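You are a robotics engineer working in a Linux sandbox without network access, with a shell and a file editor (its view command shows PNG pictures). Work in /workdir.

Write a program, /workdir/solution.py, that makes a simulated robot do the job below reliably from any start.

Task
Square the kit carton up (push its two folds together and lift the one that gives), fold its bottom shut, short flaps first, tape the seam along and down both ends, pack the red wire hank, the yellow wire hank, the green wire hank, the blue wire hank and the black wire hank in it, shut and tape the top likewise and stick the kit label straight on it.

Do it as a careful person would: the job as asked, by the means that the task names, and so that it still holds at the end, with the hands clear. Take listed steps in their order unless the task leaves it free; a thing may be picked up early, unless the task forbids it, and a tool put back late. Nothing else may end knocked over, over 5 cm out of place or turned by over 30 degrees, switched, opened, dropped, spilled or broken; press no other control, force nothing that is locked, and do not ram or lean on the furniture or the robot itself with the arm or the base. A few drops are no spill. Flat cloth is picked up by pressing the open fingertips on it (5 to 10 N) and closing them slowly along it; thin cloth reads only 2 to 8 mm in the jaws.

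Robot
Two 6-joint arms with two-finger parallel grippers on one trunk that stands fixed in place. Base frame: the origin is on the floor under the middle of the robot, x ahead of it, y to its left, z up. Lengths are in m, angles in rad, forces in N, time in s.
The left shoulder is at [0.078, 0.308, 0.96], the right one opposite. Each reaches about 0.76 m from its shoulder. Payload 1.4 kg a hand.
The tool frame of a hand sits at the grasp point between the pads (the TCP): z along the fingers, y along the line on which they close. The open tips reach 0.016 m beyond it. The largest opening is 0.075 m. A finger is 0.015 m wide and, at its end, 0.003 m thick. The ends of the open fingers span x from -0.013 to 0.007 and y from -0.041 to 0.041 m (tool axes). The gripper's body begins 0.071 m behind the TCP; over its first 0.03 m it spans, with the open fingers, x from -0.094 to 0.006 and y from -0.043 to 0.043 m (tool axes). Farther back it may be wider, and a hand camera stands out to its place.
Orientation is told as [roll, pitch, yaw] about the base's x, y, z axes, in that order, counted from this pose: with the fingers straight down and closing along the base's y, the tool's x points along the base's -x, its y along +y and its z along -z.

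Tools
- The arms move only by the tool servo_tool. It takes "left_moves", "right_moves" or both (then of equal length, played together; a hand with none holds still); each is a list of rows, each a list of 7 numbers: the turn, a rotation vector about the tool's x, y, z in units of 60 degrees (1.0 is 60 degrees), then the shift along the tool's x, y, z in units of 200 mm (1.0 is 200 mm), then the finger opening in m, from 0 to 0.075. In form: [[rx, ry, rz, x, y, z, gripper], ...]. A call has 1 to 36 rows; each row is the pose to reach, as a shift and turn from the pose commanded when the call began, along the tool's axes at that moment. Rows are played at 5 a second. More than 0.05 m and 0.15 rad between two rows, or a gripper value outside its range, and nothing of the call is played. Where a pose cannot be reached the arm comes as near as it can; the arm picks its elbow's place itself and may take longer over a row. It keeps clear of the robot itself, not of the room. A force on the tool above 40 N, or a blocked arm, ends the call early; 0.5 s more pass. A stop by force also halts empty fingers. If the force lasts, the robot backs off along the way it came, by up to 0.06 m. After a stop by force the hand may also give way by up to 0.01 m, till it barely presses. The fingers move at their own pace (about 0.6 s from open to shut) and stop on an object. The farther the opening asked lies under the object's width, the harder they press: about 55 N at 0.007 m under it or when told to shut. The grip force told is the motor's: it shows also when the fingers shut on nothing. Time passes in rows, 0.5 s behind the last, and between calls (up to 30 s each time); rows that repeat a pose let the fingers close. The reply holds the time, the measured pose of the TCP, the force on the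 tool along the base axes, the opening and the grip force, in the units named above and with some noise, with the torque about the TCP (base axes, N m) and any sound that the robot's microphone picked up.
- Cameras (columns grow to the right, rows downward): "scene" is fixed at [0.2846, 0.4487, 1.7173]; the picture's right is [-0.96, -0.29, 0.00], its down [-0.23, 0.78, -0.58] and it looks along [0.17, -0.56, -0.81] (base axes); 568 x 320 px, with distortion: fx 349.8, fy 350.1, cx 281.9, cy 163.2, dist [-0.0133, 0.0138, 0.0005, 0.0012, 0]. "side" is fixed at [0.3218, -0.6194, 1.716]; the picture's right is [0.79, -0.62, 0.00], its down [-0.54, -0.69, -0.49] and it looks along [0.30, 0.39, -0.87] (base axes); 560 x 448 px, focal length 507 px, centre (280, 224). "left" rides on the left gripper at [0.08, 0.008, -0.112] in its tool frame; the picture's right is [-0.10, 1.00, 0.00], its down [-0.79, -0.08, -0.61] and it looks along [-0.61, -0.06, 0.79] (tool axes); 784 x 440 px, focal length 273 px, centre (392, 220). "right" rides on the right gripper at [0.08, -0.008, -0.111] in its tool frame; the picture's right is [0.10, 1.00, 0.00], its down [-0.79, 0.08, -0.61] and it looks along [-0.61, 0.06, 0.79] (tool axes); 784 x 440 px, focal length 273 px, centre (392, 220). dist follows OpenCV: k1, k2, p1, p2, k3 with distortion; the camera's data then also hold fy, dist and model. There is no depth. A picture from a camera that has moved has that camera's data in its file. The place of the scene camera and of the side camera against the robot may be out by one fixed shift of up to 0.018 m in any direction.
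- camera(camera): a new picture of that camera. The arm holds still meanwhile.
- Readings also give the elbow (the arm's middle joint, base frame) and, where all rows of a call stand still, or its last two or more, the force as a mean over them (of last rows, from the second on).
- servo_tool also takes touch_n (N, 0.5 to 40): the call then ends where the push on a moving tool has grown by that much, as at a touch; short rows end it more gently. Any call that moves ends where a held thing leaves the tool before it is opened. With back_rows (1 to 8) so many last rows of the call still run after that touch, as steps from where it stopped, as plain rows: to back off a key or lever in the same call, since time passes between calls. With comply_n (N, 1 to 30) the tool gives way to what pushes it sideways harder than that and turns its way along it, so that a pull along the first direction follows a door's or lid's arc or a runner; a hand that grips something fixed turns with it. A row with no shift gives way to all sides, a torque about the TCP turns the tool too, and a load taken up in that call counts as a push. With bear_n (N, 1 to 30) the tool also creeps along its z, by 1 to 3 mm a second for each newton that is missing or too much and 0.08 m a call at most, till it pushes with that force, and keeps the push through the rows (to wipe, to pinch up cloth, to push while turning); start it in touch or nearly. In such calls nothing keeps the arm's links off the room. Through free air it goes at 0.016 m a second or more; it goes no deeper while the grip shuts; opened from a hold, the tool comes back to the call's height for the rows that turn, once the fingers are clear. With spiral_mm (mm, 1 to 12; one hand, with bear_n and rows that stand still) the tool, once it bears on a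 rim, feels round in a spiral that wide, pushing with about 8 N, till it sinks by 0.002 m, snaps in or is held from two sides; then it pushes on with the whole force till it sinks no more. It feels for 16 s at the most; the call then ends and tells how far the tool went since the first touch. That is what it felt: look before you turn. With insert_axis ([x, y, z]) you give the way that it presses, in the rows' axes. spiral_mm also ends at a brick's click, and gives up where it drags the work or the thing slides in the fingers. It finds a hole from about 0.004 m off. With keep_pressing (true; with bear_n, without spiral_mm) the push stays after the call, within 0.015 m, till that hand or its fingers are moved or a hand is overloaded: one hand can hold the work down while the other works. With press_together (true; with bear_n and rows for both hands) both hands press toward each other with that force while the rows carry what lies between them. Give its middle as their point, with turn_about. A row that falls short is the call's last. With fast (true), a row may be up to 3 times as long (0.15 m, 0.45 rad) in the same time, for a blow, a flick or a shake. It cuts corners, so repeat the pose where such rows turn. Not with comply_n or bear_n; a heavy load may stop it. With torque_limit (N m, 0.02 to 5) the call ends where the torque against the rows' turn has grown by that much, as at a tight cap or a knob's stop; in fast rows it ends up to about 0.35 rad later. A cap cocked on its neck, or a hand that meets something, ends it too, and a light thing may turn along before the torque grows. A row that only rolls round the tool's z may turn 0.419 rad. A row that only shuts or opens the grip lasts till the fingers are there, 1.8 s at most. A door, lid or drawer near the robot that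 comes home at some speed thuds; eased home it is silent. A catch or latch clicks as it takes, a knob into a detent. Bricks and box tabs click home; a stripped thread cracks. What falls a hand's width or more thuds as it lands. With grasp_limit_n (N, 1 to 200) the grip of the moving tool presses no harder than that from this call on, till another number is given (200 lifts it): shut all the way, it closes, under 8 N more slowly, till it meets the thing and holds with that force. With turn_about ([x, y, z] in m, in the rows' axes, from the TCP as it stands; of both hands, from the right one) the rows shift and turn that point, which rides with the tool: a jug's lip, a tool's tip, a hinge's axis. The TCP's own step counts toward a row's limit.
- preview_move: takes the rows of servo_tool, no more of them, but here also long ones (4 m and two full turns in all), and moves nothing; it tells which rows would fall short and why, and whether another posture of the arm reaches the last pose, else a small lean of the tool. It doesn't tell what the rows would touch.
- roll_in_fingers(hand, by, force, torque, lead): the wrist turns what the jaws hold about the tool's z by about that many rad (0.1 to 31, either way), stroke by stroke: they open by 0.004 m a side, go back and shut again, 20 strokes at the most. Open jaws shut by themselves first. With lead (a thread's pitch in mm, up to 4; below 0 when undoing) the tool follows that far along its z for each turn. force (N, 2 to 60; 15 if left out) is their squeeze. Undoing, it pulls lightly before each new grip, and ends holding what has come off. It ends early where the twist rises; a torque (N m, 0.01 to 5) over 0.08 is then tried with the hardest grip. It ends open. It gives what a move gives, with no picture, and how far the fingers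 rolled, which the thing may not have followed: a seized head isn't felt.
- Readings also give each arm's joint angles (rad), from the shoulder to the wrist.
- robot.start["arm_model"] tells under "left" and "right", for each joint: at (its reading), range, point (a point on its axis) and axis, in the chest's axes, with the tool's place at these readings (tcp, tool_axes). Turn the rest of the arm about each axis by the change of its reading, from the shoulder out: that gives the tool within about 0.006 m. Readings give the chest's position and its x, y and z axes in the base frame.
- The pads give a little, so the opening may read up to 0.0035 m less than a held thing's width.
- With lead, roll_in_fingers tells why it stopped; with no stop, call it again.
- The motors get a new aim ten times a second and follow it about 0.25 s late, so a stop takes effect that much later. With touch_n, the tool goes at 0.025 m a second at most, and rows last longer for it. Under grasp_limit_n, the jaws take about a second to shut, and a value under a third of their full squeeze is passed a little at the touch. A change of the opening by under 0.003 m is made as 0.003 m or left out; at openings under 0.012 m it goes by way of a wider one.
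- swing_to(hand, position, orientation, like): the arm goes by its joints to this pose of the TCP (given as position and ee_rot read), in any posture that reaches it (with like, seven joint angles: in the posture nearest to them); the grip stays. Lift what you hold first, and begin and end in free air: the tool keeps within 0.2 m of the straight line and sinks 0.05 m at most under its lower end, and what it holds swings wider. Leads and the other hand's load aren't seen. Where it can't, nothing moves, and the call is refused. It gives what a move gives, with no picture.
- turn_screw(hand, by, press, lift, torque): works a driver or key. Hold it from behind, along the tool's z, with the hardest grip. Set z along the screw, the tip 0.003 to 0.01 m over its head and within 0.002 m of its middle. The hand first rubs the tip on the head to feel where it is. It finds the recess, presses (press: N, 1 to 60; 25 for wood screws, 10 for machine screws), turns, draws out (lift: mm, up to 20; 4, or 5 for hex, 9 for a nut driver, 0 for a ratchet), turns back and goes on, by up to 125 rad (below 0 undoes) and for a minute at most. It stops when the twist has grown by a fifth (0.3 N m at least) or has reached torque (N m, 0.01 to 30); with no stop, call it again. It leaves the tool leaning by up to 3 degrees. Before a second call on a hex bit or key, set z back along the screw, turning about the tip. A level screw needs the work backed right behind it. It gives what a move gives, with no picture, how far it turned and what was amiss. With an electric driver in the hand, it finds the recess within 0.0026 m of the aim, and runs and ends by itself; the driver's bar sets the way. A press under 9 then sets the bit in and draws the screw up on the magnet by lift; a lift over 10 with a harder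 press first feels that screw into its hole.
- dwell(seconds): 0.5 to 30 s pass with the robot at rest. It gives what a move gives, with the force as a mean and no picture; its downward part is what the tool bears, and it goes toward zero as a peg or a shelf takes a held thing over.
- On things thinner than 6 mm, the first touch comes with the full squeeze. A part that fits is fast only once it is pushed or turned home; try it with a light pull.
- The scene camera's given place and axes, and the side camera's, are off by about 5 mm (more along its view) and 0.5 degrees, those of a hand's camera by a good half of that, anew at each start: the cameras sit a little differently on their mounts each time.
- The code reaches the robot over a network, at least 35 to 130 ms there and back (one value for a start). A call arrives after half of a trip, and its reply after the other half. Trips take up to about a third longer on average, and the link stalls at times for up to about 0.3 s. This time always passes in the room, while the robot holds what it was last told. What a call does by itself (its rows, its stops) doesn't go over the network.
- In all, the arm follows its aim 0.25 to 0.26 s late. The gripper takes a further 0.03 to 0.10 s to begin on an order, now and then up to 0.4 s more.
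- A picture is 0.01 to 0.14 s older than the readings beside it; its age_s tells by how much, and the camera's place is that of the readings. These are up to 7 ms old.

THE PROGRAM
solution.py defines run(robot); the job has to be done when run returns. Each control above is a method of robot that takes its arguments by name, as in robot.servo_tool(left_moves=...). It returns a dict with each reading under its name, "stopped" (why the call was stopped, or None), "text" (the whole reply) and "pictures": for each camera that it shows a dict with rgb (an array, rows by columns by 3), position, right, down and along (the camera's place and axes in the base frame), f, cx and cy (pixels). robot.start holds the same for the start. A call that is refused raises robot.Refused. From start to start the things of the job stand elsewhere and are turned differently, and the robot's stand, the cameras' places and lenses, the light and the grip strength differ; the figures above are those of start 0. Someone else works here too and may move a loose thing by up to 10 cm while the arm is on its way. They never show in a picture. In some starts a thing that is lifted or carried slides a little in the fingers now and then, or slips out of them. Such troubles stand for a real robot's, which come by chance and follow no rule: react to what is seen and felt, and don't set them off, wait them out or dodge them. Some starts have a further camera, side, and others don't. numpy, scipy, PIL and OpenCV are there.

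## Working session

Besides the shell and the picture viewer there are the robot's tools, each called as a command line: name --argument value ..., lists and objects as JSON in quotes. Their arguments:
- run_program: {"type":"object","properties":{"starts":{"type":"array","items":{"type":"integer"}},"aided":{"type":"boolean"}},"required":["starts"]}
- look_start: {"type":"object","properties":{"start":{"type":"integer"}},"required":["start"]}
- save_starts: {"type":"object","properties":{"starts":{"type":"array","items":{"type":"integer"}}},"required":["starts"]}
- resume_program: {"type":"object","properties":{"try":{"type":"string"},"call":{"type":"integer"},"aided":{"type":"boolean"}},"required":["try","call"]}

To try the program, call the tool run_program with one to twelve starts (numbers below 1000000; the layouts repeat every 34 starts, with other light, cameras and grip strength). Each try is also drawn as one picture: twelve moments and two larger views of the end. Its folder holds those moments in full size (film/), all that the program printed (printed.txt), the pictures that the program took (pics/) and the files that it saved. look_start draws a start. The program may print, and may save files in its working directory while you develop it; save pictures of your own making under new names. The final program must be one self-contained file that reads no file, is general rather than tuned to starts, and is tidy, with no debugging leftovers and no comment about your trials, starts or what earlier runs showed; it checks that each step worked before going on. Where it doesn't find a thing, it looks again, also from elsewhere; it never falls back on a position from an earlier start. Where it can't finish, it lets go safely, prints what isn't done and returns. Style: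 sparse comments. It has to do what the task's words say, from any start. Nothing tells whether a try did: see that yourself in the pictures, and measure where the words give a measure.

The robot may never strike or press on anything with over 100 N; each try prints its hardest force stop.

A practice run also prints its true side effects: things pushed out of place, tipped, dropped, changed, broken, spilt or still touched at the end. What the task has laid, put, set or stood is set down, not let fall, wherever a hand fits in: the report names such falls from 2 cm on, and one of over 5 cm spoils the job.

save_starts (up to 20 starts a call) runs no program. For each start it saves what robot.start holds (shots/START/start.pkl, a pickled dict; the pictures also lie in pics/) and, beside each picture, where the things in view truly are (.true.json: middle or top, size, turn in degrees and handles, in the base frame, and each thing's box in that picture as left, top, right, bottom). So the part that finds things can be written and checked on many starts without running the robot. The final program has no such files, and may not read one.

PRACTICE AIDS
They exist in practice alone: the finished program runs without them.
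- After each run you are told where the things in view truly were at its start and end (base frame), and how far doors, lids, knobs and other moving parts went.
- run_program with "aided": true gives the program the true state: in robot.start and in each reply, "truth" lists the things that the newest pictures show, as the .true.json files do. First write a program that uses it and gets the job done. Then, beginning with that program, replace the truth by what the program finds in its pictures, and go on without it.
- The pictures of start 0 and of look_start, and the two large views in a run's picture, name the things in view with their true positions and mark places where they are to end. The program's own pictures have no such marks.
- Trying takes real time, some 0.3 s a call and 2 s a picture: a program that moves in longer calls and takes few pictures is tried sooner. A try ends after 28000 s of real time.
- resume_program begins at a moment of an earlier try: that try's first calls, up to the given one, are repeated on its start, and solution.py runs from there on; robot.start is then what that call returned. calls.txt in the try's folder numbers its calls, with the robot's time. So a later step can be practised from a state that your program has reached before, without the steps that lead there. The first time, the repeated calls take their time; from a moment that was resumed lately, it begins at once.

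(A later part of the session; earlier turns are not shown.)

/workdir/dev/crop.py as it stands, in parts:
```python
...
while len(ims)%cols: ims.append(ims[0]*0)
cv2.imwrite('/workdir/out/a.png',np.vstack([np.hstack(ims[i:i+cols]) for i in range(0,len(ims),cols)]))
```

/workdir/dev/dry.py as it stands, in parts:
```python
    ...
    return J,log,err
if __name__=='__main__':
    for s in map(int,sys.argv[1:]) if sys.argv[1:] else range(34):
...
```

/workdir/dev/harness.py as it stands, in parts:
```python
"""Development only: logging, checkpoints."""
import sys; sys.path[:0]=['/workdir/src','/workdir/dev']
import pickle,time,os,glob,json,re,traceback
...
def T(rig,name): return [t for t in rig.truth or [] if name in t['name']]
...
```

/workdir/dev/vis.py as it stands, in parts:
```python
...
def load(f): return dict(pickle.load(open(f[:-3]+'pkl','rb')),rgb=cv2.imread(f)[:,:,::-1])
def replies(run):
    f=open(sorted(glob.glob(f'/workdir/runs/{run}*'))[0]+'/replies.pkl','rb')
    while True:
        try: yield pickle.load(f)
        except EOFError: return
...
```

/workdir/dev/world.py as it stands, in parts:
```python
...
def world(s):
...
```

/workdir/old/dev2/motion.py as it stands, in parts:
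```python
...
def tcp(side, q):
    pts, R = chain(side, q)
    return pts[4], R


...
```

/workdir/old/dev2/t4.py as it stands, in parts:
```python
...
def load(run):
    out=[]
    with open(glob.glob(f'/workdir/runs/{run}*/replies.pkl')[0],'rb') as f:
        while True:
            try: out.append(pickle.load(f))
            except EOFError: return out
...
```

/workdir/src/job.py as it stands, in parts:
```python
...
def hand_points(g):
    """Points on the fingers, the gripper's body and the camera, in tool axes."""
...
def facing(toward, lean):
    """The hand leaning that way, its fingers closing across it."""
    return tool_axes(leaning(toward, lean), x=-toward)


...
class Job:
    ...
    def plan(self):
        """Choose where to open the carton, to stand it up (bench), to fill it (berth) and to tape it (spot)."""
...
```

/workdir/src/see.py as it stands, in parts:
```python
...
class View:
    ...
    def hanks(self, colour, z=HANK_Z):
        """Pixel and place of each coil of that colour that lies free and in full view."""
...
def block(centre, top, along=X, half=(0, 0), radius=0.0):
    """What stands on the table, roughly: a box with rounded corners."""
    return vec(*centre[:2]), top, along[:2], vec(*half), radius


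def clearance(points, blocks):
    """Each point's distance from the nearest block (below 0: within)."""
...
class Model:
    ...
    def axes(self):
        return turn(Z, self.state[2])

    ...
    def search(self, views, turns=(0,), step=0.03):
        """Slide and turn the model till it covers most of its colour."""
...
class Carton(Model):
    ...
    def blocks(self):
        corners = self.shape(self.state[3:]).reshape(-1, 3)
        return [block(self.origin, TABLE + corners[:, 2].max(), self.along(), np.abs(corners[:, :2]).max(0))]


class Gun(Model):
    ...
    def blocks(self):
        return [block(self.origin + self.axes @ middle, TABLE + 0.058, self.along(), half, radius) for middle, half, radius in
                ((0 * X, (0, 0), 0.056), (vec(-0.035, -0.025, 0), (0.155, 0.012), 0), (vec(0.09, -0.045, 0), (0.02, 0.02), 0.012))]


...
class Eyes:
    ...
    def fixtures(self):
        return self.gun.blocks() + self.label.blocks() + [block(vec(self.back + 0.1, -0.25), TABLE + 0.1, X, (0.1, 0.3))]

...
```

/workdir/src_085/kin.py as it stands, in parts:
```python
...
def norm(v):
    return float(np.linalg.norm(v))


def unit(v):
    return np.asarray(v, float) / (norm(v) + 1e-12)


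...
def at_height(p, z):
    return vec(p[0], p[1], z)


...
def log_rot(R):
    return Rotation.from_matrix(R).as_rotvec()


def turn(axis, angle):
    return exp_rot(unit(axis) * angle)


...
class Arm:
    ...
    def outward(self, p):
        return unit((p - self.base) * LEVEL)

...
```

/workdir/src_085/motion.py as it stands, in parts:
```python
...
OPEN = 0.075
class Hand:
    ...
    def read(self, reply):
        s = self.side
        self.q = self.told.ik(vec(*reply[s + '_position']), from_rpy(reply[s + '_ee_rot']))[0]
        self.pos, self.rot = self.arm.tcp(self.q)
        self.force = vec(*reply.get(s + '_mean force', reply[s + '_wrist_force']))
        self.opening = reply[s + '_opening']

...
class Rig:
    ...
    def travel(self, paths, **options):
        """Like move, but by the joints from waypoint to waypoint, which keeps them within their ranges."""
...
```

run_program --starts '[0]' --aided true

```text
start 0: the program ran to its end; ended at 0 s after 1 calls; force stops 0; side effects: none; picture: runs/087_start0/film.png
truly, at the start (base frame, m): kit carton middle [0.487, -0.304, 0.742], turned -66.0 degrees; wire hank middle [0.512, 0.037, 0.753], turned -13.0 degrees; kit carton inside top [0.451, -0.32, 0.813], turned -66.0 degrees; wire hank middle [0.521, 0.194, 0.753], turned -65.0 degrees; wire hank middle [0.437, 0.031, 0.753], turned -93.0 degrees; wire hank middle [0.429, -0.08, 0.753], turned 142.0 degrees; wire hank middle [0.656, 0.089, 0.753], turned 46.0 degrees; kit label middle [0.631, -0.057, 0.815], turned -72.0 degrees; kit carton left bottom flap middle [0.404, -0.309, 0.748], turned to 0.0 degrees (shut 90.0, open 0.0); kit carton front bottom flap middle [0.413, -0.338, 0.742], turned to 0.0 degrees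 (shut 90.0, open 0.0); kit carton left wall middle [0.474, -0.277, 0.748], turned to 2.0 degrees (shut 90.0, open 0.0); kit carton left top flap middle [0.545, -0.245, 0.748], turned to 0.0 degrees (shut 90.0, open 0.0); kit carton front top flap middle [0.561, -0.271, 0.742], turned to 0.0 degrees (shut 90.0, open 0.0); kit carton back bottom flap middle [0.47, -0.465, 0.751], turned to 0.0 degrees (shut 90.0, open 0.0); kit carton back wall middle [0.544, -0.432, 0.751], turned to 178.0 degrees (shut 90.0, open 0.0); tote middle [0.568, 0.547, 0.782], turned -90.0 degrees
truly, at the end (base frame, m): kit carton middle [0.487, -0.304, 0.742], turned -66.0 degrees; wire hank middle [0.512, 0.037, 0.753], turned -13.0 degrees; kit carton inside top [0.451, -0.32, 0.813], turned -66.0 degrees; wire hank middle [0.521, 0.194, 0.753], turned -65.0 degrees; wire hank middle [0.437, 0.031, 0.753], turned -93.0 degrees; wire hank middle [0.429, -0.08, 0.753], turned 142.0 degrees; wire hank middle [0.656, 0.089, 0.753], turned 46.0 degrees; kit label middle [0.631, -0.057, 0.815], turned -72.0 degrees; kit carton left bottom flap middle [0.404, -0.309, 0.748], turned to 0.0 degrees (shut 90.0, open 0.0); kit carton front bottom flap middle [0.413, -0.338, 0.742], turned to 0.0 degrees (shut 90.0, open 0.0); kit carton left wall middle [0.474, -0.277, 0.748], turned to 2.0 degrees (shut 90.0, open 0.0); kit carton left top flap middle [0.545, -0.245, 0.748], turned to 0.0 degrees (shut 90.0, open 0.0); kit carton front top flap middle [0.561, -0.271, 0.742], turned to 0.0 degrees (shut 90.0, open 0.0); kit carton back bottom flap middle [0.47, -0.465, 0.751], turned to 0.0 degrees (shut 90.0, open 0.0); kit carton back wall middle [0.544, -0.432, 0.751], turned to 178.0 degrees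 (shut 90.0, open 0.0); tote middle [0.568, 0.547, 0.782], turned -90.0 degrees
truly, parts that move: kit carton left bottom flap turns from 90 (shut) to 0 (open) degrees: 0 at the start, 0 to 0 on the way, 0 at the end; kit carton front bottom flap turns from 90 (shut) to 0 (open) degrees: 0 at the start, 0 to 0 on the way, 0 at the end; kit carton left wall turns from 90 (shut) to 0 (open) degrees: 2 at the start, 2 to 2 on the way, 2 at the end; kit carton left top flap turns from 90 (shut) to 0 (open) degrees: 0 at the start, 0 to 0 on the way, 0 at the end; kit carton front top flap turns from 90 (shut) to 0 (open) degrees: 0 at the start, 0 to 0 on the way, 0 at the end; kit carton back bottom flap turns from 90 (shut) to 0 (open) degrees: 0 at the start, 0 to 0 on the way, 0 at the end; kit carton back wall turns from 90 (shut) to 0 (open) degrees: 178 at the start, 178 to 178 on the way, 178 at the end
, -0.245, 0.748], 'handles': [[0.57, -0.234, 0.748]], 'moves': 'turns', 'axis': [-0.41, 0.91, -0.03], 'pivot': [0.513, -0.26, 0.748], 'now': 0.0, 'shut_open': [90.0, 0.0]}, {'name': 'kit carton front top flap', 'centre': [0.561, -0.271, 0.742], 'handles': [[0.586, -0.26, 0.742]], 'moves': 'turns', 'axis': [0.41, -0.91, 0.0], 'pivot': [0.528, -0.285, 0.742], 'now': 0.0, 'shut_open': [90.0, 0.0]}, {'name': 'kit carton back bottom flap', 'centre': [0.47, -0.465, 0.751], 'handles': [[0.459, -0.506, 0.751]], 'moves': 'turns', 'axis': [0.41, -0.91, 0.0], 'pivot': [0.503, -0.45, 0.751], 'now': 0.0, 'shut_open': [90.0, 0.0]}, {'name': 'kit carton back wall', 'centre': [0.544, -0.432, 0.751], 'moves': 'turns', 'axis': [-0.91, -0.41, 0.0], 'pivot': [0.585, -0.523, 0.749], 'now': 178.0, 'shut_open': [90.0, 0.0]}, {'name': 'tote', 'centre': [0.568, 0.547, 0.782], 'size': [0.23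, 0.32, 0.085], 'yaw': -90.0, 'tilt': 0, 'foot_top_z': [0.74, 0.825]}], 'pictures': {}}
{'left': {'at': [-0.40055, 0.11938, 0.0, 1.64358, 1.40551, 1.58668, -0.38729], 'range': [[-2.58309, 3.01942], [-1.53589, 2.05949], [0.0, 0.0], [0.03491, 3.05433], [-1.53589, 1.53589], [0.03491, 3.10669], [-2.05949, 2.05949]], 'point': [[0.06, 0.3, -0.0409], [0.0784, 0.3078, 0.0], [0.0784, 0.3078, 0.0], [0.1074, 0.32, 0.2621], [0.3394, 0.4183, 0.2742], [0.3739, 0.4329, 0.1992], [0.3364, 0.4177, 0.165]], 'axis': [[0.0, 0.0, -1.0], [-0.39, 0.9208, 0.0], [0.0, 0.0, 0.0], [-0.39, 0.9208, 0.0], [-0.39, 0.9208, 0.0], [0.9205, 0.3899, -0.027], [0.031, -0.0041, 0.9995]], 'slides': [False, False, False, False, False, False, False], 'tcp': [0.2884, 0.4176, 0.0354], 'tool_axes': [[-0.9994, -0.0131, 0.0309], [-0.013, 0.9999, 0.0045], [-0.031, 0.0041, -0.9995]]}, 'right': {'at': [0.22637, 0.15865, 0.0, 1.67604, 1.31249, 1.55875, 0.22201], 'range': [[-2.58309, 3.01942], [-1.53589, 2.05949], [0.0, 0.0], [0.03491, 3.05433], [-1.53589, 1.53589], [0.03491, 3.10669], [-2.05949, 2.05949]], 'point': [[0.06, -0.3, -0.0409], [0.0795, -0.2955, 0.0], [0.0795, -0.2955, 0.0], [0.1201, -0.2861, 0.2607], [0.3659, -0.2295, 0.2547], [0.404, -0.2208, 0.1805], [0.3652, -0.2293, 0.1454]], 'axis': [[0.0, 0.0, 1.0], [-0.2245, 0.9745, 0.0], [0.0, 0.0, 0.0], [-0.2245, 0.9745, 0.0], [-0.2245, 0.9745, 0.0], [-0.9745, -0.2245, 0.0055], [-0.0081, 0.0106, -0.9999]], 'slides': [False, False, False, False, False, False, False], 'tcp': [0.3201, -0.2281, 0.0148], 'tool_axes': [[-1.0, -0.0044, 0.008], [-0.0043, 0.9999, 0.0106], [-0.0081, 0.0106, -0.9999]]}}
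```

```bash
cd /workdir && python - <<'EOF'
t=open('runs/087_start0/printed.txt').read()
i=t.find("'truth'"); print(t[:i][:1800])
EOF
```

```text
{'stopped': None, 'text': "left hand would fall short: row 3, 4, 6 (row 3: the arm would meet the robot's body; short by 0.084 m and 0.0 rad; no clear posture reaches the last pose from here)", 'left hand would fall short': "row 3, 4, 6 (row 3: the arm would meet the robot's body; short by 0.084 m and 0.0 rad; no clear posture reaches the last pose from here)", 
```

```bash
cd /workdir && cat > solution.py <<'EOF'
import sys; sys.path.insert(0,'/workdir/dev')
from harness import *
def run(robot):
    rig=Rig(robot); out=[]
    rng=np.random.default_rng(1)
    def rows(h,poses):
        p0,R0=h.told.tcp(h.command)
        return [np.r_[log_rot(R0.T@R)*3/np.pi,R0.T@(p-p0)*5,0.075].tolist() for p,R in poses]
    h=rig.left
    rig.travel({rig.right:[(vec(.3,-.62,1.05),DOWN,None)]})
    n=0
    while n<500:
        y=rng.uniform(-.15,.42); z=rng.uniform(.76,1.02)
        a=vec(.45,y,z); b=vec(.12,y,z)
        if rng.random()<.4:
            a=vec(rng.uniform(.14,.3),y,1.08); b=at_height(a,.76)
        R=facing(turn(Z,rng.uniform(-1.7,1.7)*(rng.random()<.7))@h.arm.outward((a+b)/2),rng.uniform(0,50))
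        ts=np.linspace(0,1,34); ok=[h.arm.ik(a+(b-a)*t,R)[1]>.02 for t in ts]
        if sum(ok)<8: continue
        i=ok.index(True); j=i
        while j+1<len(ts) and ok[j+1]: j+=1
        if j-i<6: continue
        a,b=a+(b-a)*ts[i],a+(b-a)*ts[j]; n+=1
        try: r=robot.preview_move(left_moves=rows(h,[(at_height(a,max(a[2],1.0))+.03*X*0,R),(a,R),(b,R)][1:]))
        except robot.Refused as e: continue
        out.append((a,b,R,r['text']))
    pickle.dump(out,open('probe.pkl','wb'))
EOF
```

```text
(no output)
```

run_program --starts '[0]'

```text
start 0: the program ran to its end; ended at 34 s after 501 calls; force stops 0; side effects: none; picture: runs/088_start0/film.png
truly, at the start (base frame, m): kit carton middle [0.487, -0.304, 0.742], turned -66.0 degrees; wire hank middle [0.512, 0.037, 0.753], turned -13.0 degrees; kit carton inside top [0.451, -0.32, 0.813], turned -66.0 degrees; wire hank middle [0.521, 0.194, 0.753], turned -65.0 degrees; wire hank middle [0.437, 0.031, 0.753], turned -93.0 degrees; wire hank middle [0.429, -0.08, 0.753], turned 142.0 degrees; wire hank middle [0.656, 0.089, 0.753], turned 46.0 degrees; kit label middle [0.631, -0.057, 0.815], turned -72.0 degrees; kit carton left bottom flap middle [0.404, -0.309, 0.748], turned to 0.0 degrees (shut 90.0, open 0.0); kit carton front bottom flap middle [0.413, -0.338, 0.742], turned to 0.0 degrees (shut 90.0, open 0.0); kit carton left wall middle [0.474, -0.277, 0.748], turned to 2.0 degrees (shut 90.0, open 0.0); kit carton left top flap middle [0.545, -0.245, 0.748], turned to 0.0 degrees (shut 90.0, open 0.0); kit carton front top flap middle [0.561, -0.271, 0.742], turned to 0.0 degrees (shut 90.0, open 0.0); kit carton back bottom flap middle [0.47, -0.465, 0.751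], turned to 0.0 degrees (shut 90.0, open 0.0); kit carton back wall middle [0.544, -0.432, 0.751], turned to 178.0 degrees (shut 90.0, open 0.0); tote middle [0.568, 0.547, 0.782], turned -90.0 degrees
truly, at the end (base frame, m): kit carton middle [0.487, -0.304, 0.742], turned -66.0 degrees; wire hank middle [0.512, 0.037, 0.753], turned -13.0 degrees; kit carton inside top [0.451, -0.32, 0.813], turned -66.0 degrees; wire hank middle [0.521, 0.194, 0.753], turned -65.0 degrees; wire hank middle [0.437, 0.031, 0.753], turned -93.0 degrees; wire hank middle [0.429, -0.08, 0.753], turned 142.0 degrees; wire hank middle [0.656, 0.089, 0.753], turned 46.0 degrees; kit label middle [0.631, -0.057, 0.815], turned -72.0 degrees; tote middle [0.568, 0.547, 0.782], turned -90.0 degrees; kit carton back bottom flap middle [0.47, -0.465, 0.751], turned to 0.0 degrees (shut 90.0, open 0.0); kit carton right bottom flap middle [0.486, -0.491, 0.744], turned to -0.0 degrees (shut 90.0, open 0.0); kit carton back wall middle [0.544, -0.432, 0.751], turned to 178.0 degrees (shut 90.0, open 0.0); kit carton front bottom flap middle [0.413, -0.338, 0.742], turned to 0.0 degrees (shut 90.0, open 0.0)
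truly, parts that move: kit carton left bottom flap turns from 90 (shut) to 0 (open) degrees: 0 at the start, 0 to 0 on the way, 0 at the end; kit carton front bottom flap turns from 90 (shut) to 0 (open) degrees: 0 at the start, 0 to 0 on the way, 0 at the end; kit carton left wall turns from 90 (shut) to 0 (open) degrees: 2 at the start, 2 to 2 on the way, 2 at the end; kit carton left top flap turns from 90 (shut) to 0 (open) degrees: 0 at the start, 0 to 0 on the way, 0 at the end; kit carton front top flap turns from 90 (shut) to 0 (open) degrees: 0 at the start, 0 to 0 on the way, 0 at the end; kit carton back bottom flap turns from 90 (shut) to 0 (open) degrees: 0 at the start, 0 to 0 on the way, 0 at the end; kit carton back wall turns from 90 (shut) to 0 (open) degrees: 178 at the start, 178 to 178 on the way, 178 at the end; kit carton right bottom flap turns from 90 (shut) to 0 (open) degrees: -0 at the start, -0 to -0 on the way, -0 at the end
```

```bash
cd /workdir && cat > dev/t40.py <<'EOF'
from harness import *
import collections
D=pickle.load(open('/workdir/runs/088_start0/probe.pkl','rb'))
C=collections.Counter(re.sub(r'[\d.]+','N',t)[:110] for *_,t in D)
for k,v in C.most_common(8): print(v,k)
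arm=Arm('left'); hit=[];free=[]
for a,b,R,t in D:
    m=re.search(r'row 2 \(row 2: the arm would meet the robot.s body; short by ([\d.]+) m and ([\d.]+)',t)
    if m: hit.append((b+unit(a-b)*float(m[1]),R,unit(b-a),float(m[2])))
    elif 'short' not in t: free.append((b,R))
print(len(hit),len(free),np.percentile([h[3] for h in hit],[50,90,100]))
pickle.dump((hit,free),open('/workdir/out/body.pkl','wb'))
ims=[]
for ax in ((1,0),(0,2),(1,2)):
    im=np.full((500,500,3),255,'u1')
    org=vec(0.,-.25,.65)
    f=lambda p:(int((p-org)[ax[0]]*700),499-int((p-org)[ax[1]]*700))
    for p,R,d,_ in hit:
        cv2.circle(im,f(p+R@vec(.097,0,-.105)),2,(0,0,255),-1)
        cv2.circle(im,f(p+R@vec(-.044,0,-.166)),2,(255,0,0),-1)
    for p,R in free:
        cv2.circle(im,f(p+R@vec(.097,0,-.105)),2,(150,200,255),1)
    for k in np.arange(-.2,1.4,.1):
        for i in (0,1):
            p=org.copy(); p[ax[i]]=k; u=f(p); cv2.putText(im,f'{k:.1f}',(u[0],u[1]-2),0,.35,(0,0,0))
    ims.append(im)
cv2.imwrite('/workdir/out/a.png',np.hstack(ims))
EOF
cd dev && python t40.py
```

```text
313 left hand would fall short: row N (row N: the arm would meet the robot's body; short by N m and N rad; no clea
178 every row is in reach
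6 left hand would fall short: row N (row N: the arm would meet the robot's body; short by N m and N rad; another
3 left hand would fall short: row N, N (row N: the arm would meet the robot's body; short by N m and N rad; no c
319 178 [0. 0. 0.]
```

View /workdir/out/a.png

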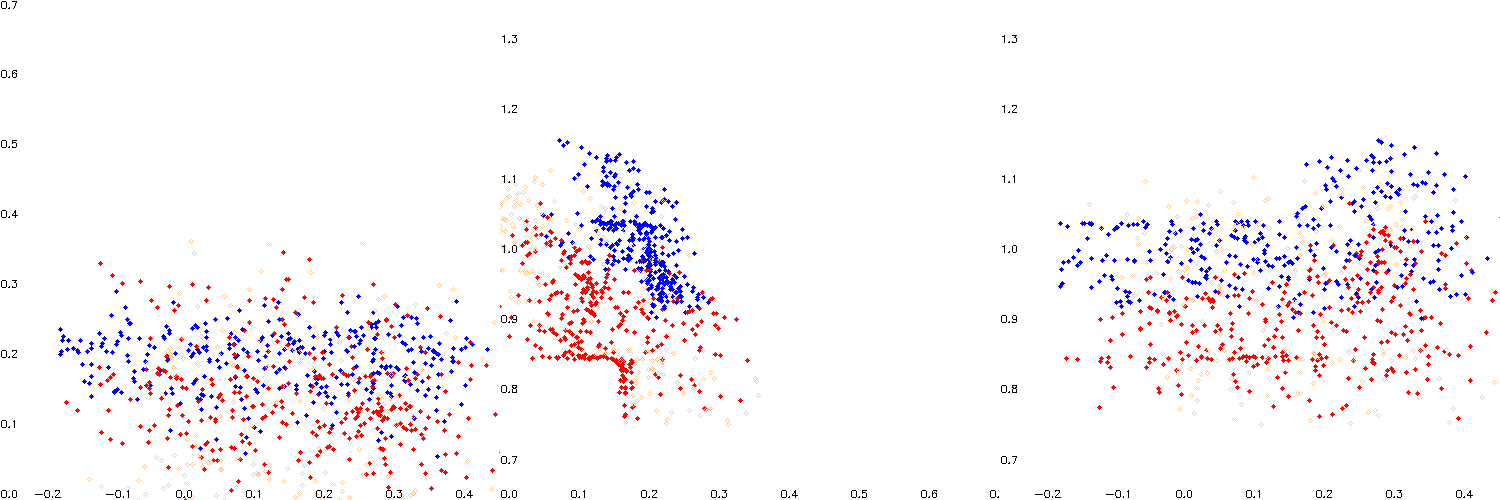

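```bash
cd /workdir && cat > dev/t41.py <<'EOF'
from harness import *
from scipy.optimize import least_squares
hit,free=pickle.load(open('/workdir/out/body.pkl','rb'))
arm=Arm('left')
P=np.array([h[0] for h in hit]); RR=np.array([h[1] for h in hit])
FP=np.array([h[0] for h in free]); FR=np.array([h[1] for h in free])
def dist(P,RR,x):
    out=[]
    for c,r in ((x[0:3],x[3]),(x[4:7],x[7])):
        p=P+RR@c
        d=np.c_[p[:,0]-x[8],p[:,2]-x[9]]
        out.append(np.linalg.norm(np.maximum(d,0),axis=1)+np.minimum(d.max(1),0)-r)
        z=np.clip(p[:,2],.5,x[11]); out.append(np.linalg.norm(p-np.c_[0*z+x[12],0*z+.3,z],axis=1)-r-x[10])
    return np.array(out)
def res(x): return np.r_[dist(P,RR,x).min(0),np.minimum(dist(FP,FR,x).min(0),0),.02*(x-x0)]
x0=vec(0,0,-.02,.05,.08,0,-.11,.04,.12,.8,.04,.98,.06)
r=least_squares(res,x0,loss='soft_l1',f_scale=.002); print(r.x.round(3))
d=dist(P,RR,r.x); e=d.min(0); print(np.percentile(e,[0,5,25,50,75,95,100]).round(3),np.bincount(d.argmin(0)),dist(FP,FR,r.x).min().round(3))
for i in np.argsort(-e)[:14]: print(P[i],(RR[i][:,2]).round(2),RR[i][:,0].round(2),e[i].round(3),d[:,i].argmin(),arm.ik(P[i],RR[i])[0].round(1))
EOF
cd dev && python t41.py
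```

```text
[-0.024 -0.003 -0.029  0.063  0.086  0.009 -0.116  0.02   0.161  0.849  0.065  0.956  0.056]
[-0.028 -0.015 -0.003  0.     0.003  0.009  0.024] [148  24  80  67] -0.026
[0.132 0.053 0.898] [ 0.56  0.16 -0.81] [-0.78 -0.22 -0.58] 0.024 0 [-1.5  0.1  2.1  1.1 -0.6 -1.8]
[0.263 0.078 0.769] [-0.17 -0.15 -0.97] [ 0.74  0.63 -0.23] 0.023 0 [-0.8  0.4  2.2  0.5  0.2  1.6]
[0.195 0.253 0.921] [ 0.16 -0.54 -0.83] [-0.23  0.79 -0.56] 0.018 1 [ 0.1 -0.7  2.5  1.1  0.6  1.3]
[0.191 0.321 0.927] [ 0.12  0.42 -0.9 ] [-0.24 -0.87 -0.44] 0.016 1 [-0.1 -0.6  2.5  1.2 -0.4 -1.4]
[0.255 0.378 0.871] [ 0.74  0.02 -0.67] [-0.67 -0.01 -0.74] 0.014 2 [ 0.6 -0.8  2.9  0.3  0.5  0.4]
[0.246 0.029 0.789] [-0.08 -0.22 -0.97] [ 0.33  0.92 -0.23] 0.013 0 [-1.   0.4  2.1  0.5  0.2  0.9]
[0.232 0.202 0.857] [ 0.6  0.  -0.8] [-0.8 -0.  -0.6] 0.012 3 [-0.7 -0.6  2.8  0.4 -0.4 -0.6]
[0.197 0.359 0.876] [ 0.18 -0.25 -0.95] [-0.57  0.76 -0.31] 0.012 0 [ 0.5 -0.5  2.6  1.   0.3  1.4]
[0.173 0.282 0.967] [ 0.29 -0.05 -0.96] [-0.94  0.15 -0.29] 0.012 3 [-0.2 -0.7  2.3  1.3  0.   0. ]
[0.204 0.396 0.87 ] [ 0.06  0.25 -0.97] [-0.22 -0.94 -0.25] 0.011 0 [ 0.6 -0.4  2.6  0.8 -0.2 -0.7]
[ 0.207 -0.071  0.87 ] [ 0.14 -0.4  -0.91] [-0.29  0.86 -0.42] 0.011 0 [-1.2  0.3  1.9  0.5  0.   0. ]
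[0.24  0.045 0.764] [-0.3  -0.47 -0.83] [ 0.45  0.7  -0.56] 0.011 0 [-0.8  0.4  2.3  0.3  0.6  1.3]
[0.186 0.109 0.876] [ 0.27  0.17 -0.95] [-0.81 -0.5  -0.31] 0.01 0 [-1.  -0.1  2.3  0.9 -0.3 -1.6]
[0.2   0.102 0.874] [ 0.08 -0.16 -0.98] [-0.42  0.89 -0.18] 0.01 0 [-1.  -0.   2.3  0.7  0.   0.2]
```

```bash
cd /workdir && cat > dev/t41.py <<'EOF'
from harness import *
from scipy.optimize import least_squares
hit,free=pickle.load(open('/workdir/out/body.pkl','rb'))
arm=Arm('left')
P=np.array([h[0] for h in hit]); RR=np.array([h[1] for h in hit])
FP=np.array([h[0] for h in free]); FR=np.array([h[1] for h in free])
def dist(P,RR,x,HP):
    p=P[:,None]+np.einsum('nij,kj->nki',RR,HP)
    a=clearance(p,[block(vec(x[0]-.3,0),x[1],X,(.3,1))])-x[2]
    b=clearance(p,[block(vec(x[3],.3),x[4],radius=x[5])])-x[2]
    return np.array([a,b])
for name,HP in (('open',hand_points(OPEN)),('shut',hand_points(0))):
  for y in (0,):
    def res(x): return np.r_[dist(P,RR,x,HP).min((0,2)),np.minimum(dist(FP,FR,x,HP).min((0,2)),0),.02*(x-x0)]
    x0=vec(.13,.82,.02,.06,.96,.05)
    r=least_squares(res,x0,loss='soft_l1',f_scale=.002); print(name,r.x.round(3))
    d=dist(P,RR,r.x,HP); e=d.min((0,2)); print(np.percentile(e,[0,5,25,50,75,95,100]).round(3),np.bincount(d.min(2).argmin(0)),dist(FP,FR,r.x,HP).min().round(3))
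    k=d.min(0).argmin(1)
    for j in np.unique(k):
        if (k==j).sum()>5: print('  ',HP[j],(k==j).sum(),np.percentile(e[k==j],[5,50,95]))
EOF
cd dev && python t41.py
```

```text
open [ 0.165  0.859 -0.004  0.059  1.02   0.056]
[-0.027 -0.015 -0.005  0.001  0.004  0.01   0.026] [226  93] -0.013
   [ 0.006 -0.041  0.016] 46 [0.001 0.003 0.006]
   [ 0.006 -0.045  0.003] 6 [0.001 0.002 0.003]
   [-0.024 -0.045  0.003] 6 [-0.001  0.     0.003]
   [ 0.006 -0.05  -0.011] 8 [0.    0.002 0.006]
   [ 0.006 -0.054 -0.024] 6 [0.    0.001 0.01 ]
   [-0.047 -0.054 -0.024] 8 [-0.002  0.002  0.004]
   [ 0.006 -0.059 -0.037] 6 [0.    0.001 0.004]
   [ 0.006 -0.069 -0.064] 16 [-0.005  0.     0.009]
   [ 0.006  0.069 -0.064] 8 [-0.009  0.002  0.01 ]
   [ 0.097 -0.025 -0.099] 55 [-0.016 -0.006  0.011]
   [ 0.097  0.025 -0.099] 9 [-0.008 -0.004  0.004]
   [ 0.112 -0.025 -0.118] 53 [-0.021 -0.009  0.011]
   [ 0.112  0.025 -0.118] 41 [-0.013 -0.003  0.01 ]
shut [ 0.199  0.862 -0.011  0.072  1.029  0.057]
[-0.044 -0.029 -0.007  0.001  0.007  0.014  0.03 ] [226  93] -0.04
   [ 0.006 -0.003  0.016] 52 [-0.002  0.008  0.011]
   [ 0.006 -0.008  0.003] 7 [0.003 0.008 0.014]
   [ 0.006 -0.022 -0.037] 10 [-0.018  0.006  0.009]
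   [ 0.006 -0.043 -0.071] 11 [-0.002  0.005  0.018]
   [ 0.097 -0.025 -0.099] 71 [-0.022 -0.004  0.009]
   [ 0.097  0.025 -0.099] 13 [-0.018 -0.012  0.004]
   [ 0.112 -0.025 -0.118] 35 [-0.041 -0.019  0.005]
   [ 0.112  0.025 -0.118] 33 [-0.033 -0.007  0.01 ]
```

```bash
cd /workdir && cat > dev/t42.py <<'EOF'
from world import *
import io,contextlib
S=[int(a) for a in sys.argv[1:]] or range(34); K=330 if len(S)>12 else 520; ims=[]
def f(p): return int((.35-p[1])*K*.75),int((.78-p[0])*K*.75)
def poly(im,b,col):
    c,top,al,half,r=b; n=vec(-al[1],al[0]); h=half+r
    if r>.02 and not half.any(): cv2.circle(im,f(c),int(r*K*.75),col,1); return
    cv2.polylines(im,[np.array([f(c+a*h[0]*al+b_*h[1]*n) for a,b_ in((1,1),(1,-1),(-1,-1),(-1,1))])],True,col,1)
for s in S:
    J=world(s); E=J.eyes
    with contextlib.redirect_stdout(io.StringIO()): J.plan()
    im=np.full((int(.65*K*.75),int(1.05*K*.75),3),255,'u1')
    for b in E.fixtures(): poly(im,b,(0,0,0))
    for b in E.carton.blocks(): poly(im,b,(40,120,200))
    cv2.line(im,f(E.carton.origin),f(E.carton.origin+.17*E.carton.axes[:,0]),(40,120,200))
    poly(im,block(J.opening_place,0,X,(.115,.17)),(0,170,0))
    for p,c in((J.bench,(255,0,0)),(J.berth,(255,0,255)),(J.spot,(0,0,255))): cv2.circle(im,f(p),3,c,-1)
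    for p in E.hanks.values(): cv2.circle(im,f(p),int(.026*K*.75),(120,120,120),1)
    cv2.line(im,f((E.front,1)),f((E.front,-1)),(180,180,180)); cv2.putText(im,str(s),(3,14),0,.5,(0,0,255)); im[-1]=0; im[:,-1]=0
    ims.append(im)
n=6 if len(S)>12 else 3
while len(ims)%n: ims.append(0*ims[0])
cv2.imwrite('/workdir/out/a.png',np.vstack([np.hstack(ims[i:i+n]) for i in range(0,len(ims),n)]))
EOF
cd dev && python t42.py; grep -o "label feeder[^;]*;" ../runs/086_start10/*.txt | head -3; python - <<'EOF'
import pickle
f=open('/workdir/runs/086_start10/replies.pkl','rb'); last=None
while True:
    try: n,name,k,r,h=pickle.load(f)
    except EOFError: break
    for t in r.get('truth') or []:
        if t['name']=='label feeder' and t['centre']!=last: print(n,t['centre'],t['yaw']); last=t['centre']
EOF
```

```text
Traceback (most recent call last):
  File "<stdin>", line 4, in <module>
ModuleNotFoundError: No module named 'kin'
```

View /workdir/out/a.png

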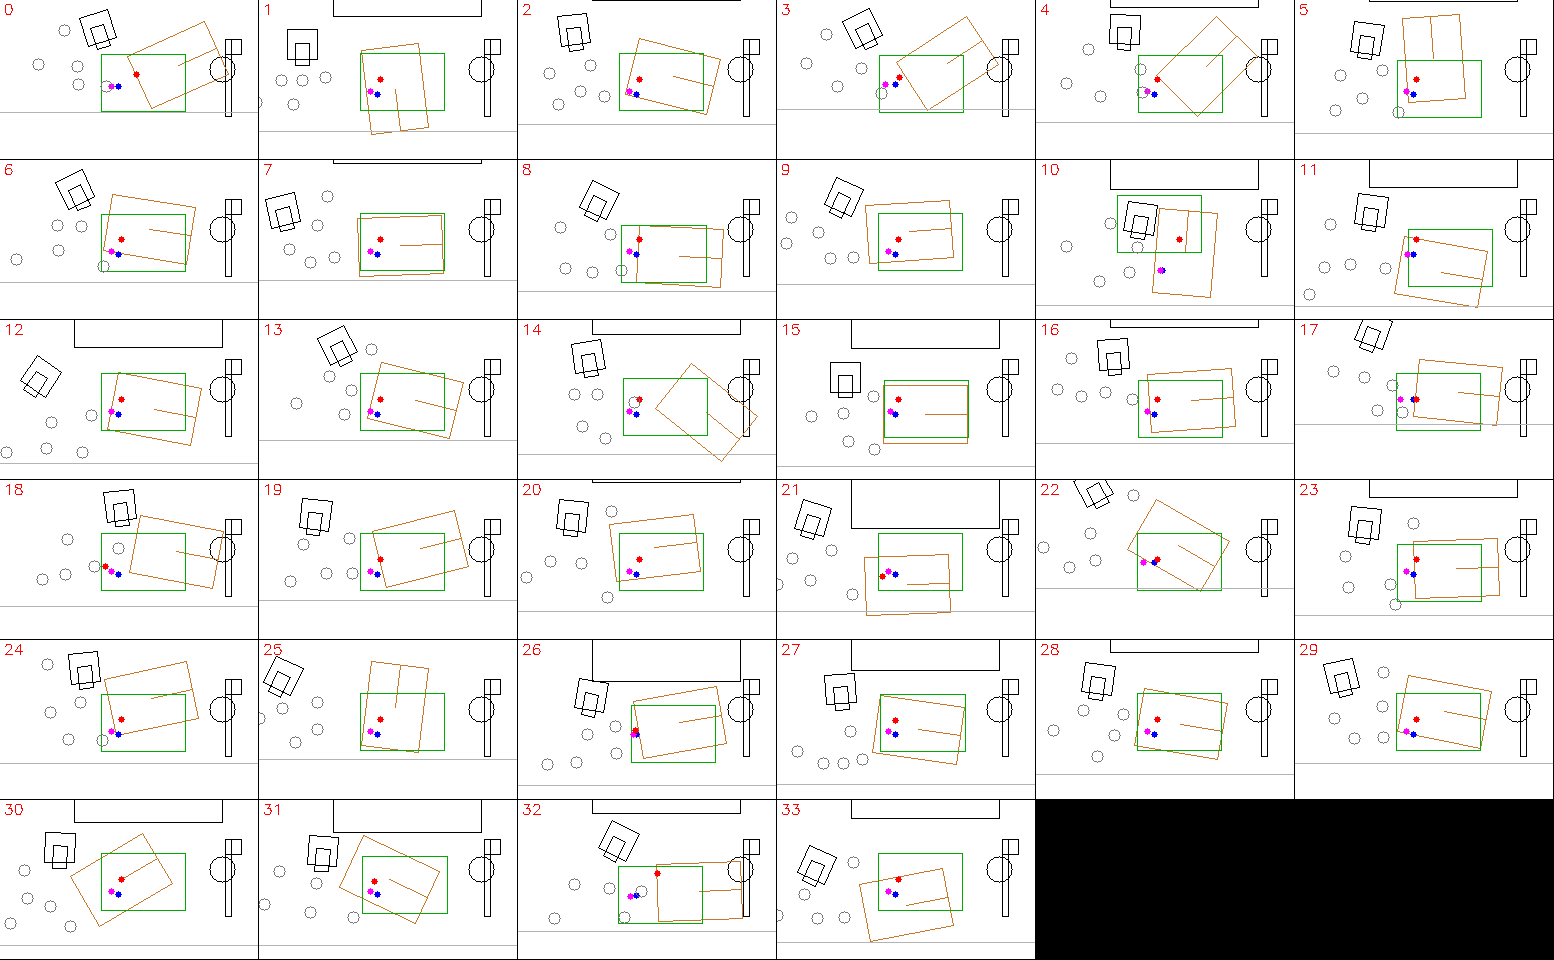

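```bash
cd /workdir/dev && cat > rep.py <<'EOF'
from harness import *
def replies(run):
    f=open(sorted(glob.glob(f'/workdir/runs/{run}*/replies.pkl'))[0],'rb')
    while True:
        try: yield pickle.load(f)
        except EOFError: return
if __name__=='__main__':
    last={}
    for n,name,k,r,h in replies(sys.argv[1]):
        for t in r.get('truth') or []:
            if any(a in t['name'] for a in sys.argv[2:]) and norm(vec(*t['centre'])-last.get(t['name'],0*X))>.004: print(n,t['name'],t['centre'],t.get('yaw'),t.get('tilt')); last[t['name']]=vec(*t['centre'])
EOF
python rep.py 086_start10 feeder gun | head -20; cd ..; sed -n '/^CHECKPOINT 333/,$p' runs/086_start20/log.txt | grep -v "cam [a-z]*$" | sed 's/ o0.0 / /g;s/\([^0-9]\)0\.\([0-9]\)/\1.\2/g' | cut -c1-250
```

```text
1 label feeder [0.546, -0.074, 0.777] -99.0 0
71 red tape gun [0.462, -0.496, 0.769] 10.0 0
113 label feeder [0.571, -0.069, 0.777] -96.0 0
114 label feeder [0.588, -0.054, 0.777] -97.0 0
145 label feeder [0.598, -0.046, 0.777] -95.0 0
160 label feeder [0.602, -0.044, 0.777] -95.0 0
216 label feeder [0.607, -0.042, 0.777] -94.0 0
272 label feeder [0.611, -0.041, 0.777] -94.0 0
328 label feeder [0.615, -0.039, 0.777] -93.0 0
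398 label feeder [0.619, -0.037, 0.777] -93.0 0
CHECKPOINT 333
== fold_short
#334 t527.5 fly:76  L[.312 -.003 .974] F[6. -5. 2.] e[0 0 -1][0 0 0] R[.526 -.221 .974] F[-18. 2. -6.] e[1 0 -2][0 0 0]
Carton upright [ .423 -.106] [-47.  93.  -0.   1.  -5.  -1.] 117 [.11 .06]
#339 t530.3 fold_pair:446  L[.325 -.013 .893] F[-2. -1. 3.] e[-2 1 -3][1 1 0] R[.507 -.208 .89 ] F[-2. -1. 2.] e[-1 0 -5][0 1 0]
#340 t531.3 fold_pair:447  L[.328 -.015 .894] F[3. -6. -1.] e[1 0 -1][0 0 0] R[.51 -.207 .892] F[2. 0. -3.] e[1 1 -3][0 0 0]
#341 t532.4 fold_pair:447  R[.509 -.207 .893] F[1. -1. -5.] e[0 1 -2][0 0 0]
#342 t534.2 fold_pair:454  L[.363 -.056 .887] F[-8. 8. 4.] e[0 -3 -1][0 0 0] R[.475 -.172 .881] F[20. -4. 3.] e[3 -4 -6][-1 0 0]  | LTF=40 RTF=38
#343 t535.8 fold_pair:454  L[.375 -.07 .856] F[-5. 4. 6.] e[-3 -1 -4][0 1 -1] R[.464 -.16 .855] F[16. -3. 3.] e[6 -7 -5][-1 -1 0]  | LTF=80 RTF=79
#344 t537.7 fold_pair:454  L[.372 -.069 .818] F[-4. 4. 3.] e[-7 2 -10][1 1 -1] R[.454 -.157 .82 ] F[10. 2. 1.] e[-2 -5 -7][-1 1 0]  | LTF=124 RTF=120
#345 t539.3 fold_pair:454  L[.361 -.057 .801] F[-4. 5. 3.] e[-6 0 -1][0 1 -1] R[.462 -.167 .803] F[7. 4. 1.] e[-6 -3 1][0 2 0]  | LTF=153 RTF=145
#346 t541.9 fold_short:461 dwell L[.361 -.057 .8 ] F[-5. 5. 4.] e[-7 1 -1][1 2 -1] R[.462 -.167 .803] F[8. 4. 2.] e[-6 -3 1][0 2 0]
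#347 t545.2 fold_short:462  L[.377 -.068 .906] F[1. 0. -6.] e[1 -1 1][0 0 0] R[.459 -.154 .904] F[-14. 0. -3.] e[0 1 -2][0 0 0]  | LTF=88 RTF=83 C[.479, -.056, .787] yaw-46.0 tilt90
CHECKPOINT 347
== fold_long
#348 t549.6 fly:76  L[.36 .15 1.021] F[4. -4. 4.] e[0 0 1][0 0 0] R[.371 -.155 .946] F[9. 5. 2.] o.0502 e[0 1 -1][0 0 0]
Carton upright [ .424 -.105] [-46.  92.  87.  -3.  86.  -2.] 126 [.01 .05]
#353 t551.9 carry_box:423  R[.371 -.155 .885] F[0. 0. 4.] o.0502 e[-1 0 -2][0 0 0]
#354 t553.9 carry_box:424  R[.371 -.155 .885] F[-1. -0. 4.] o.0025 e[-1 -1 -2][0 0 0]
#355 t556.6 carry_box:425  R[.474 -.217 .892] F[-10. -2. -3.] o.0025 e[1 -3 -3][0 0 -1]  | KTF=-2 C[.464, -.075, .788] yaw6.0 tilt87
#356 t557.6 carry_box:426  R[.474 -.215 .893] F[-0. -1. -6.] o.0025 e[1 0 -2][0 0 0]  | C[.462, -.075, .788] yaw7.0 tilt87
#357 t558.6 carry_box:427  R[.473 -.215 .886] F[2. 0. 4.] o.0025 e[0 0 -1][0 0 0]  | KTF=0 C[.461, -.073, .788] yaw7.0 tilt89
#358 t560.3 carry_box:428  R[.473 -.213 .886] F[-0. -1. 3.] o.0397 e[0 2 -1][0 0 1]
#359 t561.7 carry_box:429  R[.476 -.213 .951] F[0. 0. -5.] o.0397 e[3 2 4][0 -1 1]
Carton upright [ .465 -.143] [ 8. 93. 87. -1. 87. -4.] 145 [.01 0.  ]
#364 t565.0 fly:76  L[.44 -.024 .975] F[-9. 6. -2.] e[0 -2 -4][0 0 0] R[.477 -.268 .978] F[-14. 4. -5.] e[1 -2 -1][0 0 0]
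Carton upright [ .467 -.144] [ 7. 92. 87.  0. 87. -2.] 154 [.1  .02]
#369 t567.5 fold_pair:446  L[.446 -.041 .894] F[1. 1. 4.] e[0 2 -5][0 1 0] R[.471 -.247 .896] F[0. -2. 6.] e[-1 -1 -3][0 0 0]
#370 t568.6 fold_pair:447  L[.448 -.043 .899] F[-0. 1. -5.] e[1 -1 0][0 0 0]
#371 t570.4 fold_pair:454  L[.451 -.077 .898] F[-11. 17. 3.] e[0 6 2][1 0 0] R[.466 -.214 .892] F[12. -10. 3.] e[-1 -7 -5][-1 1 -1]  | FTF=12 KTF=19 C[.461, -.075, .787] yaw7.0 tilt90
#372 t572.2 fold_pair:454  L[.454 -.076 .869] F[-10. 19. 5.] e[0 26 -18][5 2 2] R[.464 -.197 .882] F[6. -7. 4.] e[-1 -9 -5][-2 0 -1]  | FTF=20 KTF=44 LW=91 RTF=85 RW=91 C[.459, -.075, .787] yaw7.0 tilt90
#373 t573.9 fold_pair:454  R[.462 -.186 .862] F[1. -6. 9.] e[-1 -10 -9][-2 1 -1]  | KTF=73 RTF=88
#374 t575.6 fold_pair:454  R[.462 -.185 .848] F[-0. -6. 14.] e[-1 -15 -2][-3 1 -1]  | KTF=90 LTF=90 RTF=90 C[.46, -.077, .787] yaw7.0 tilt90
#375 t579.1 fold_long:479  L[.452 -.101 .838] F[-6. 26. 25.] e[47 54 -9][7 -1 10]  | FTF=8 C[.468, -.107, .787] yaw11.0 tilt90
#376 t581.3 fold_long:481  R[.478 -.29 .951] F[-13. 4. -2.] o.075 e[0 -1 1][0 0 0]  | KTF=41 LTF=88 RTF=85 C[.472, -.171, .787] yaw12.0 tilt90
Carton upright [ .483 -.243] [11. 91. 90. 91. 90. 89.] 68 [.03 .25]
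Traceback (most recent call last):
  File "/workdir/dev/harness.py", line 70, in play
    try: (name(job,*args) if callable(name) else getattr(job,name)(*args))
                                                 ~~~~~~~~~~~~~~~~~^^^^^^^
  File "/workdir/src/job.py", line 484, in fold_long
    raise Failed('the long flaps are not shut')
kin.Failed: the long flaps are not shut
```

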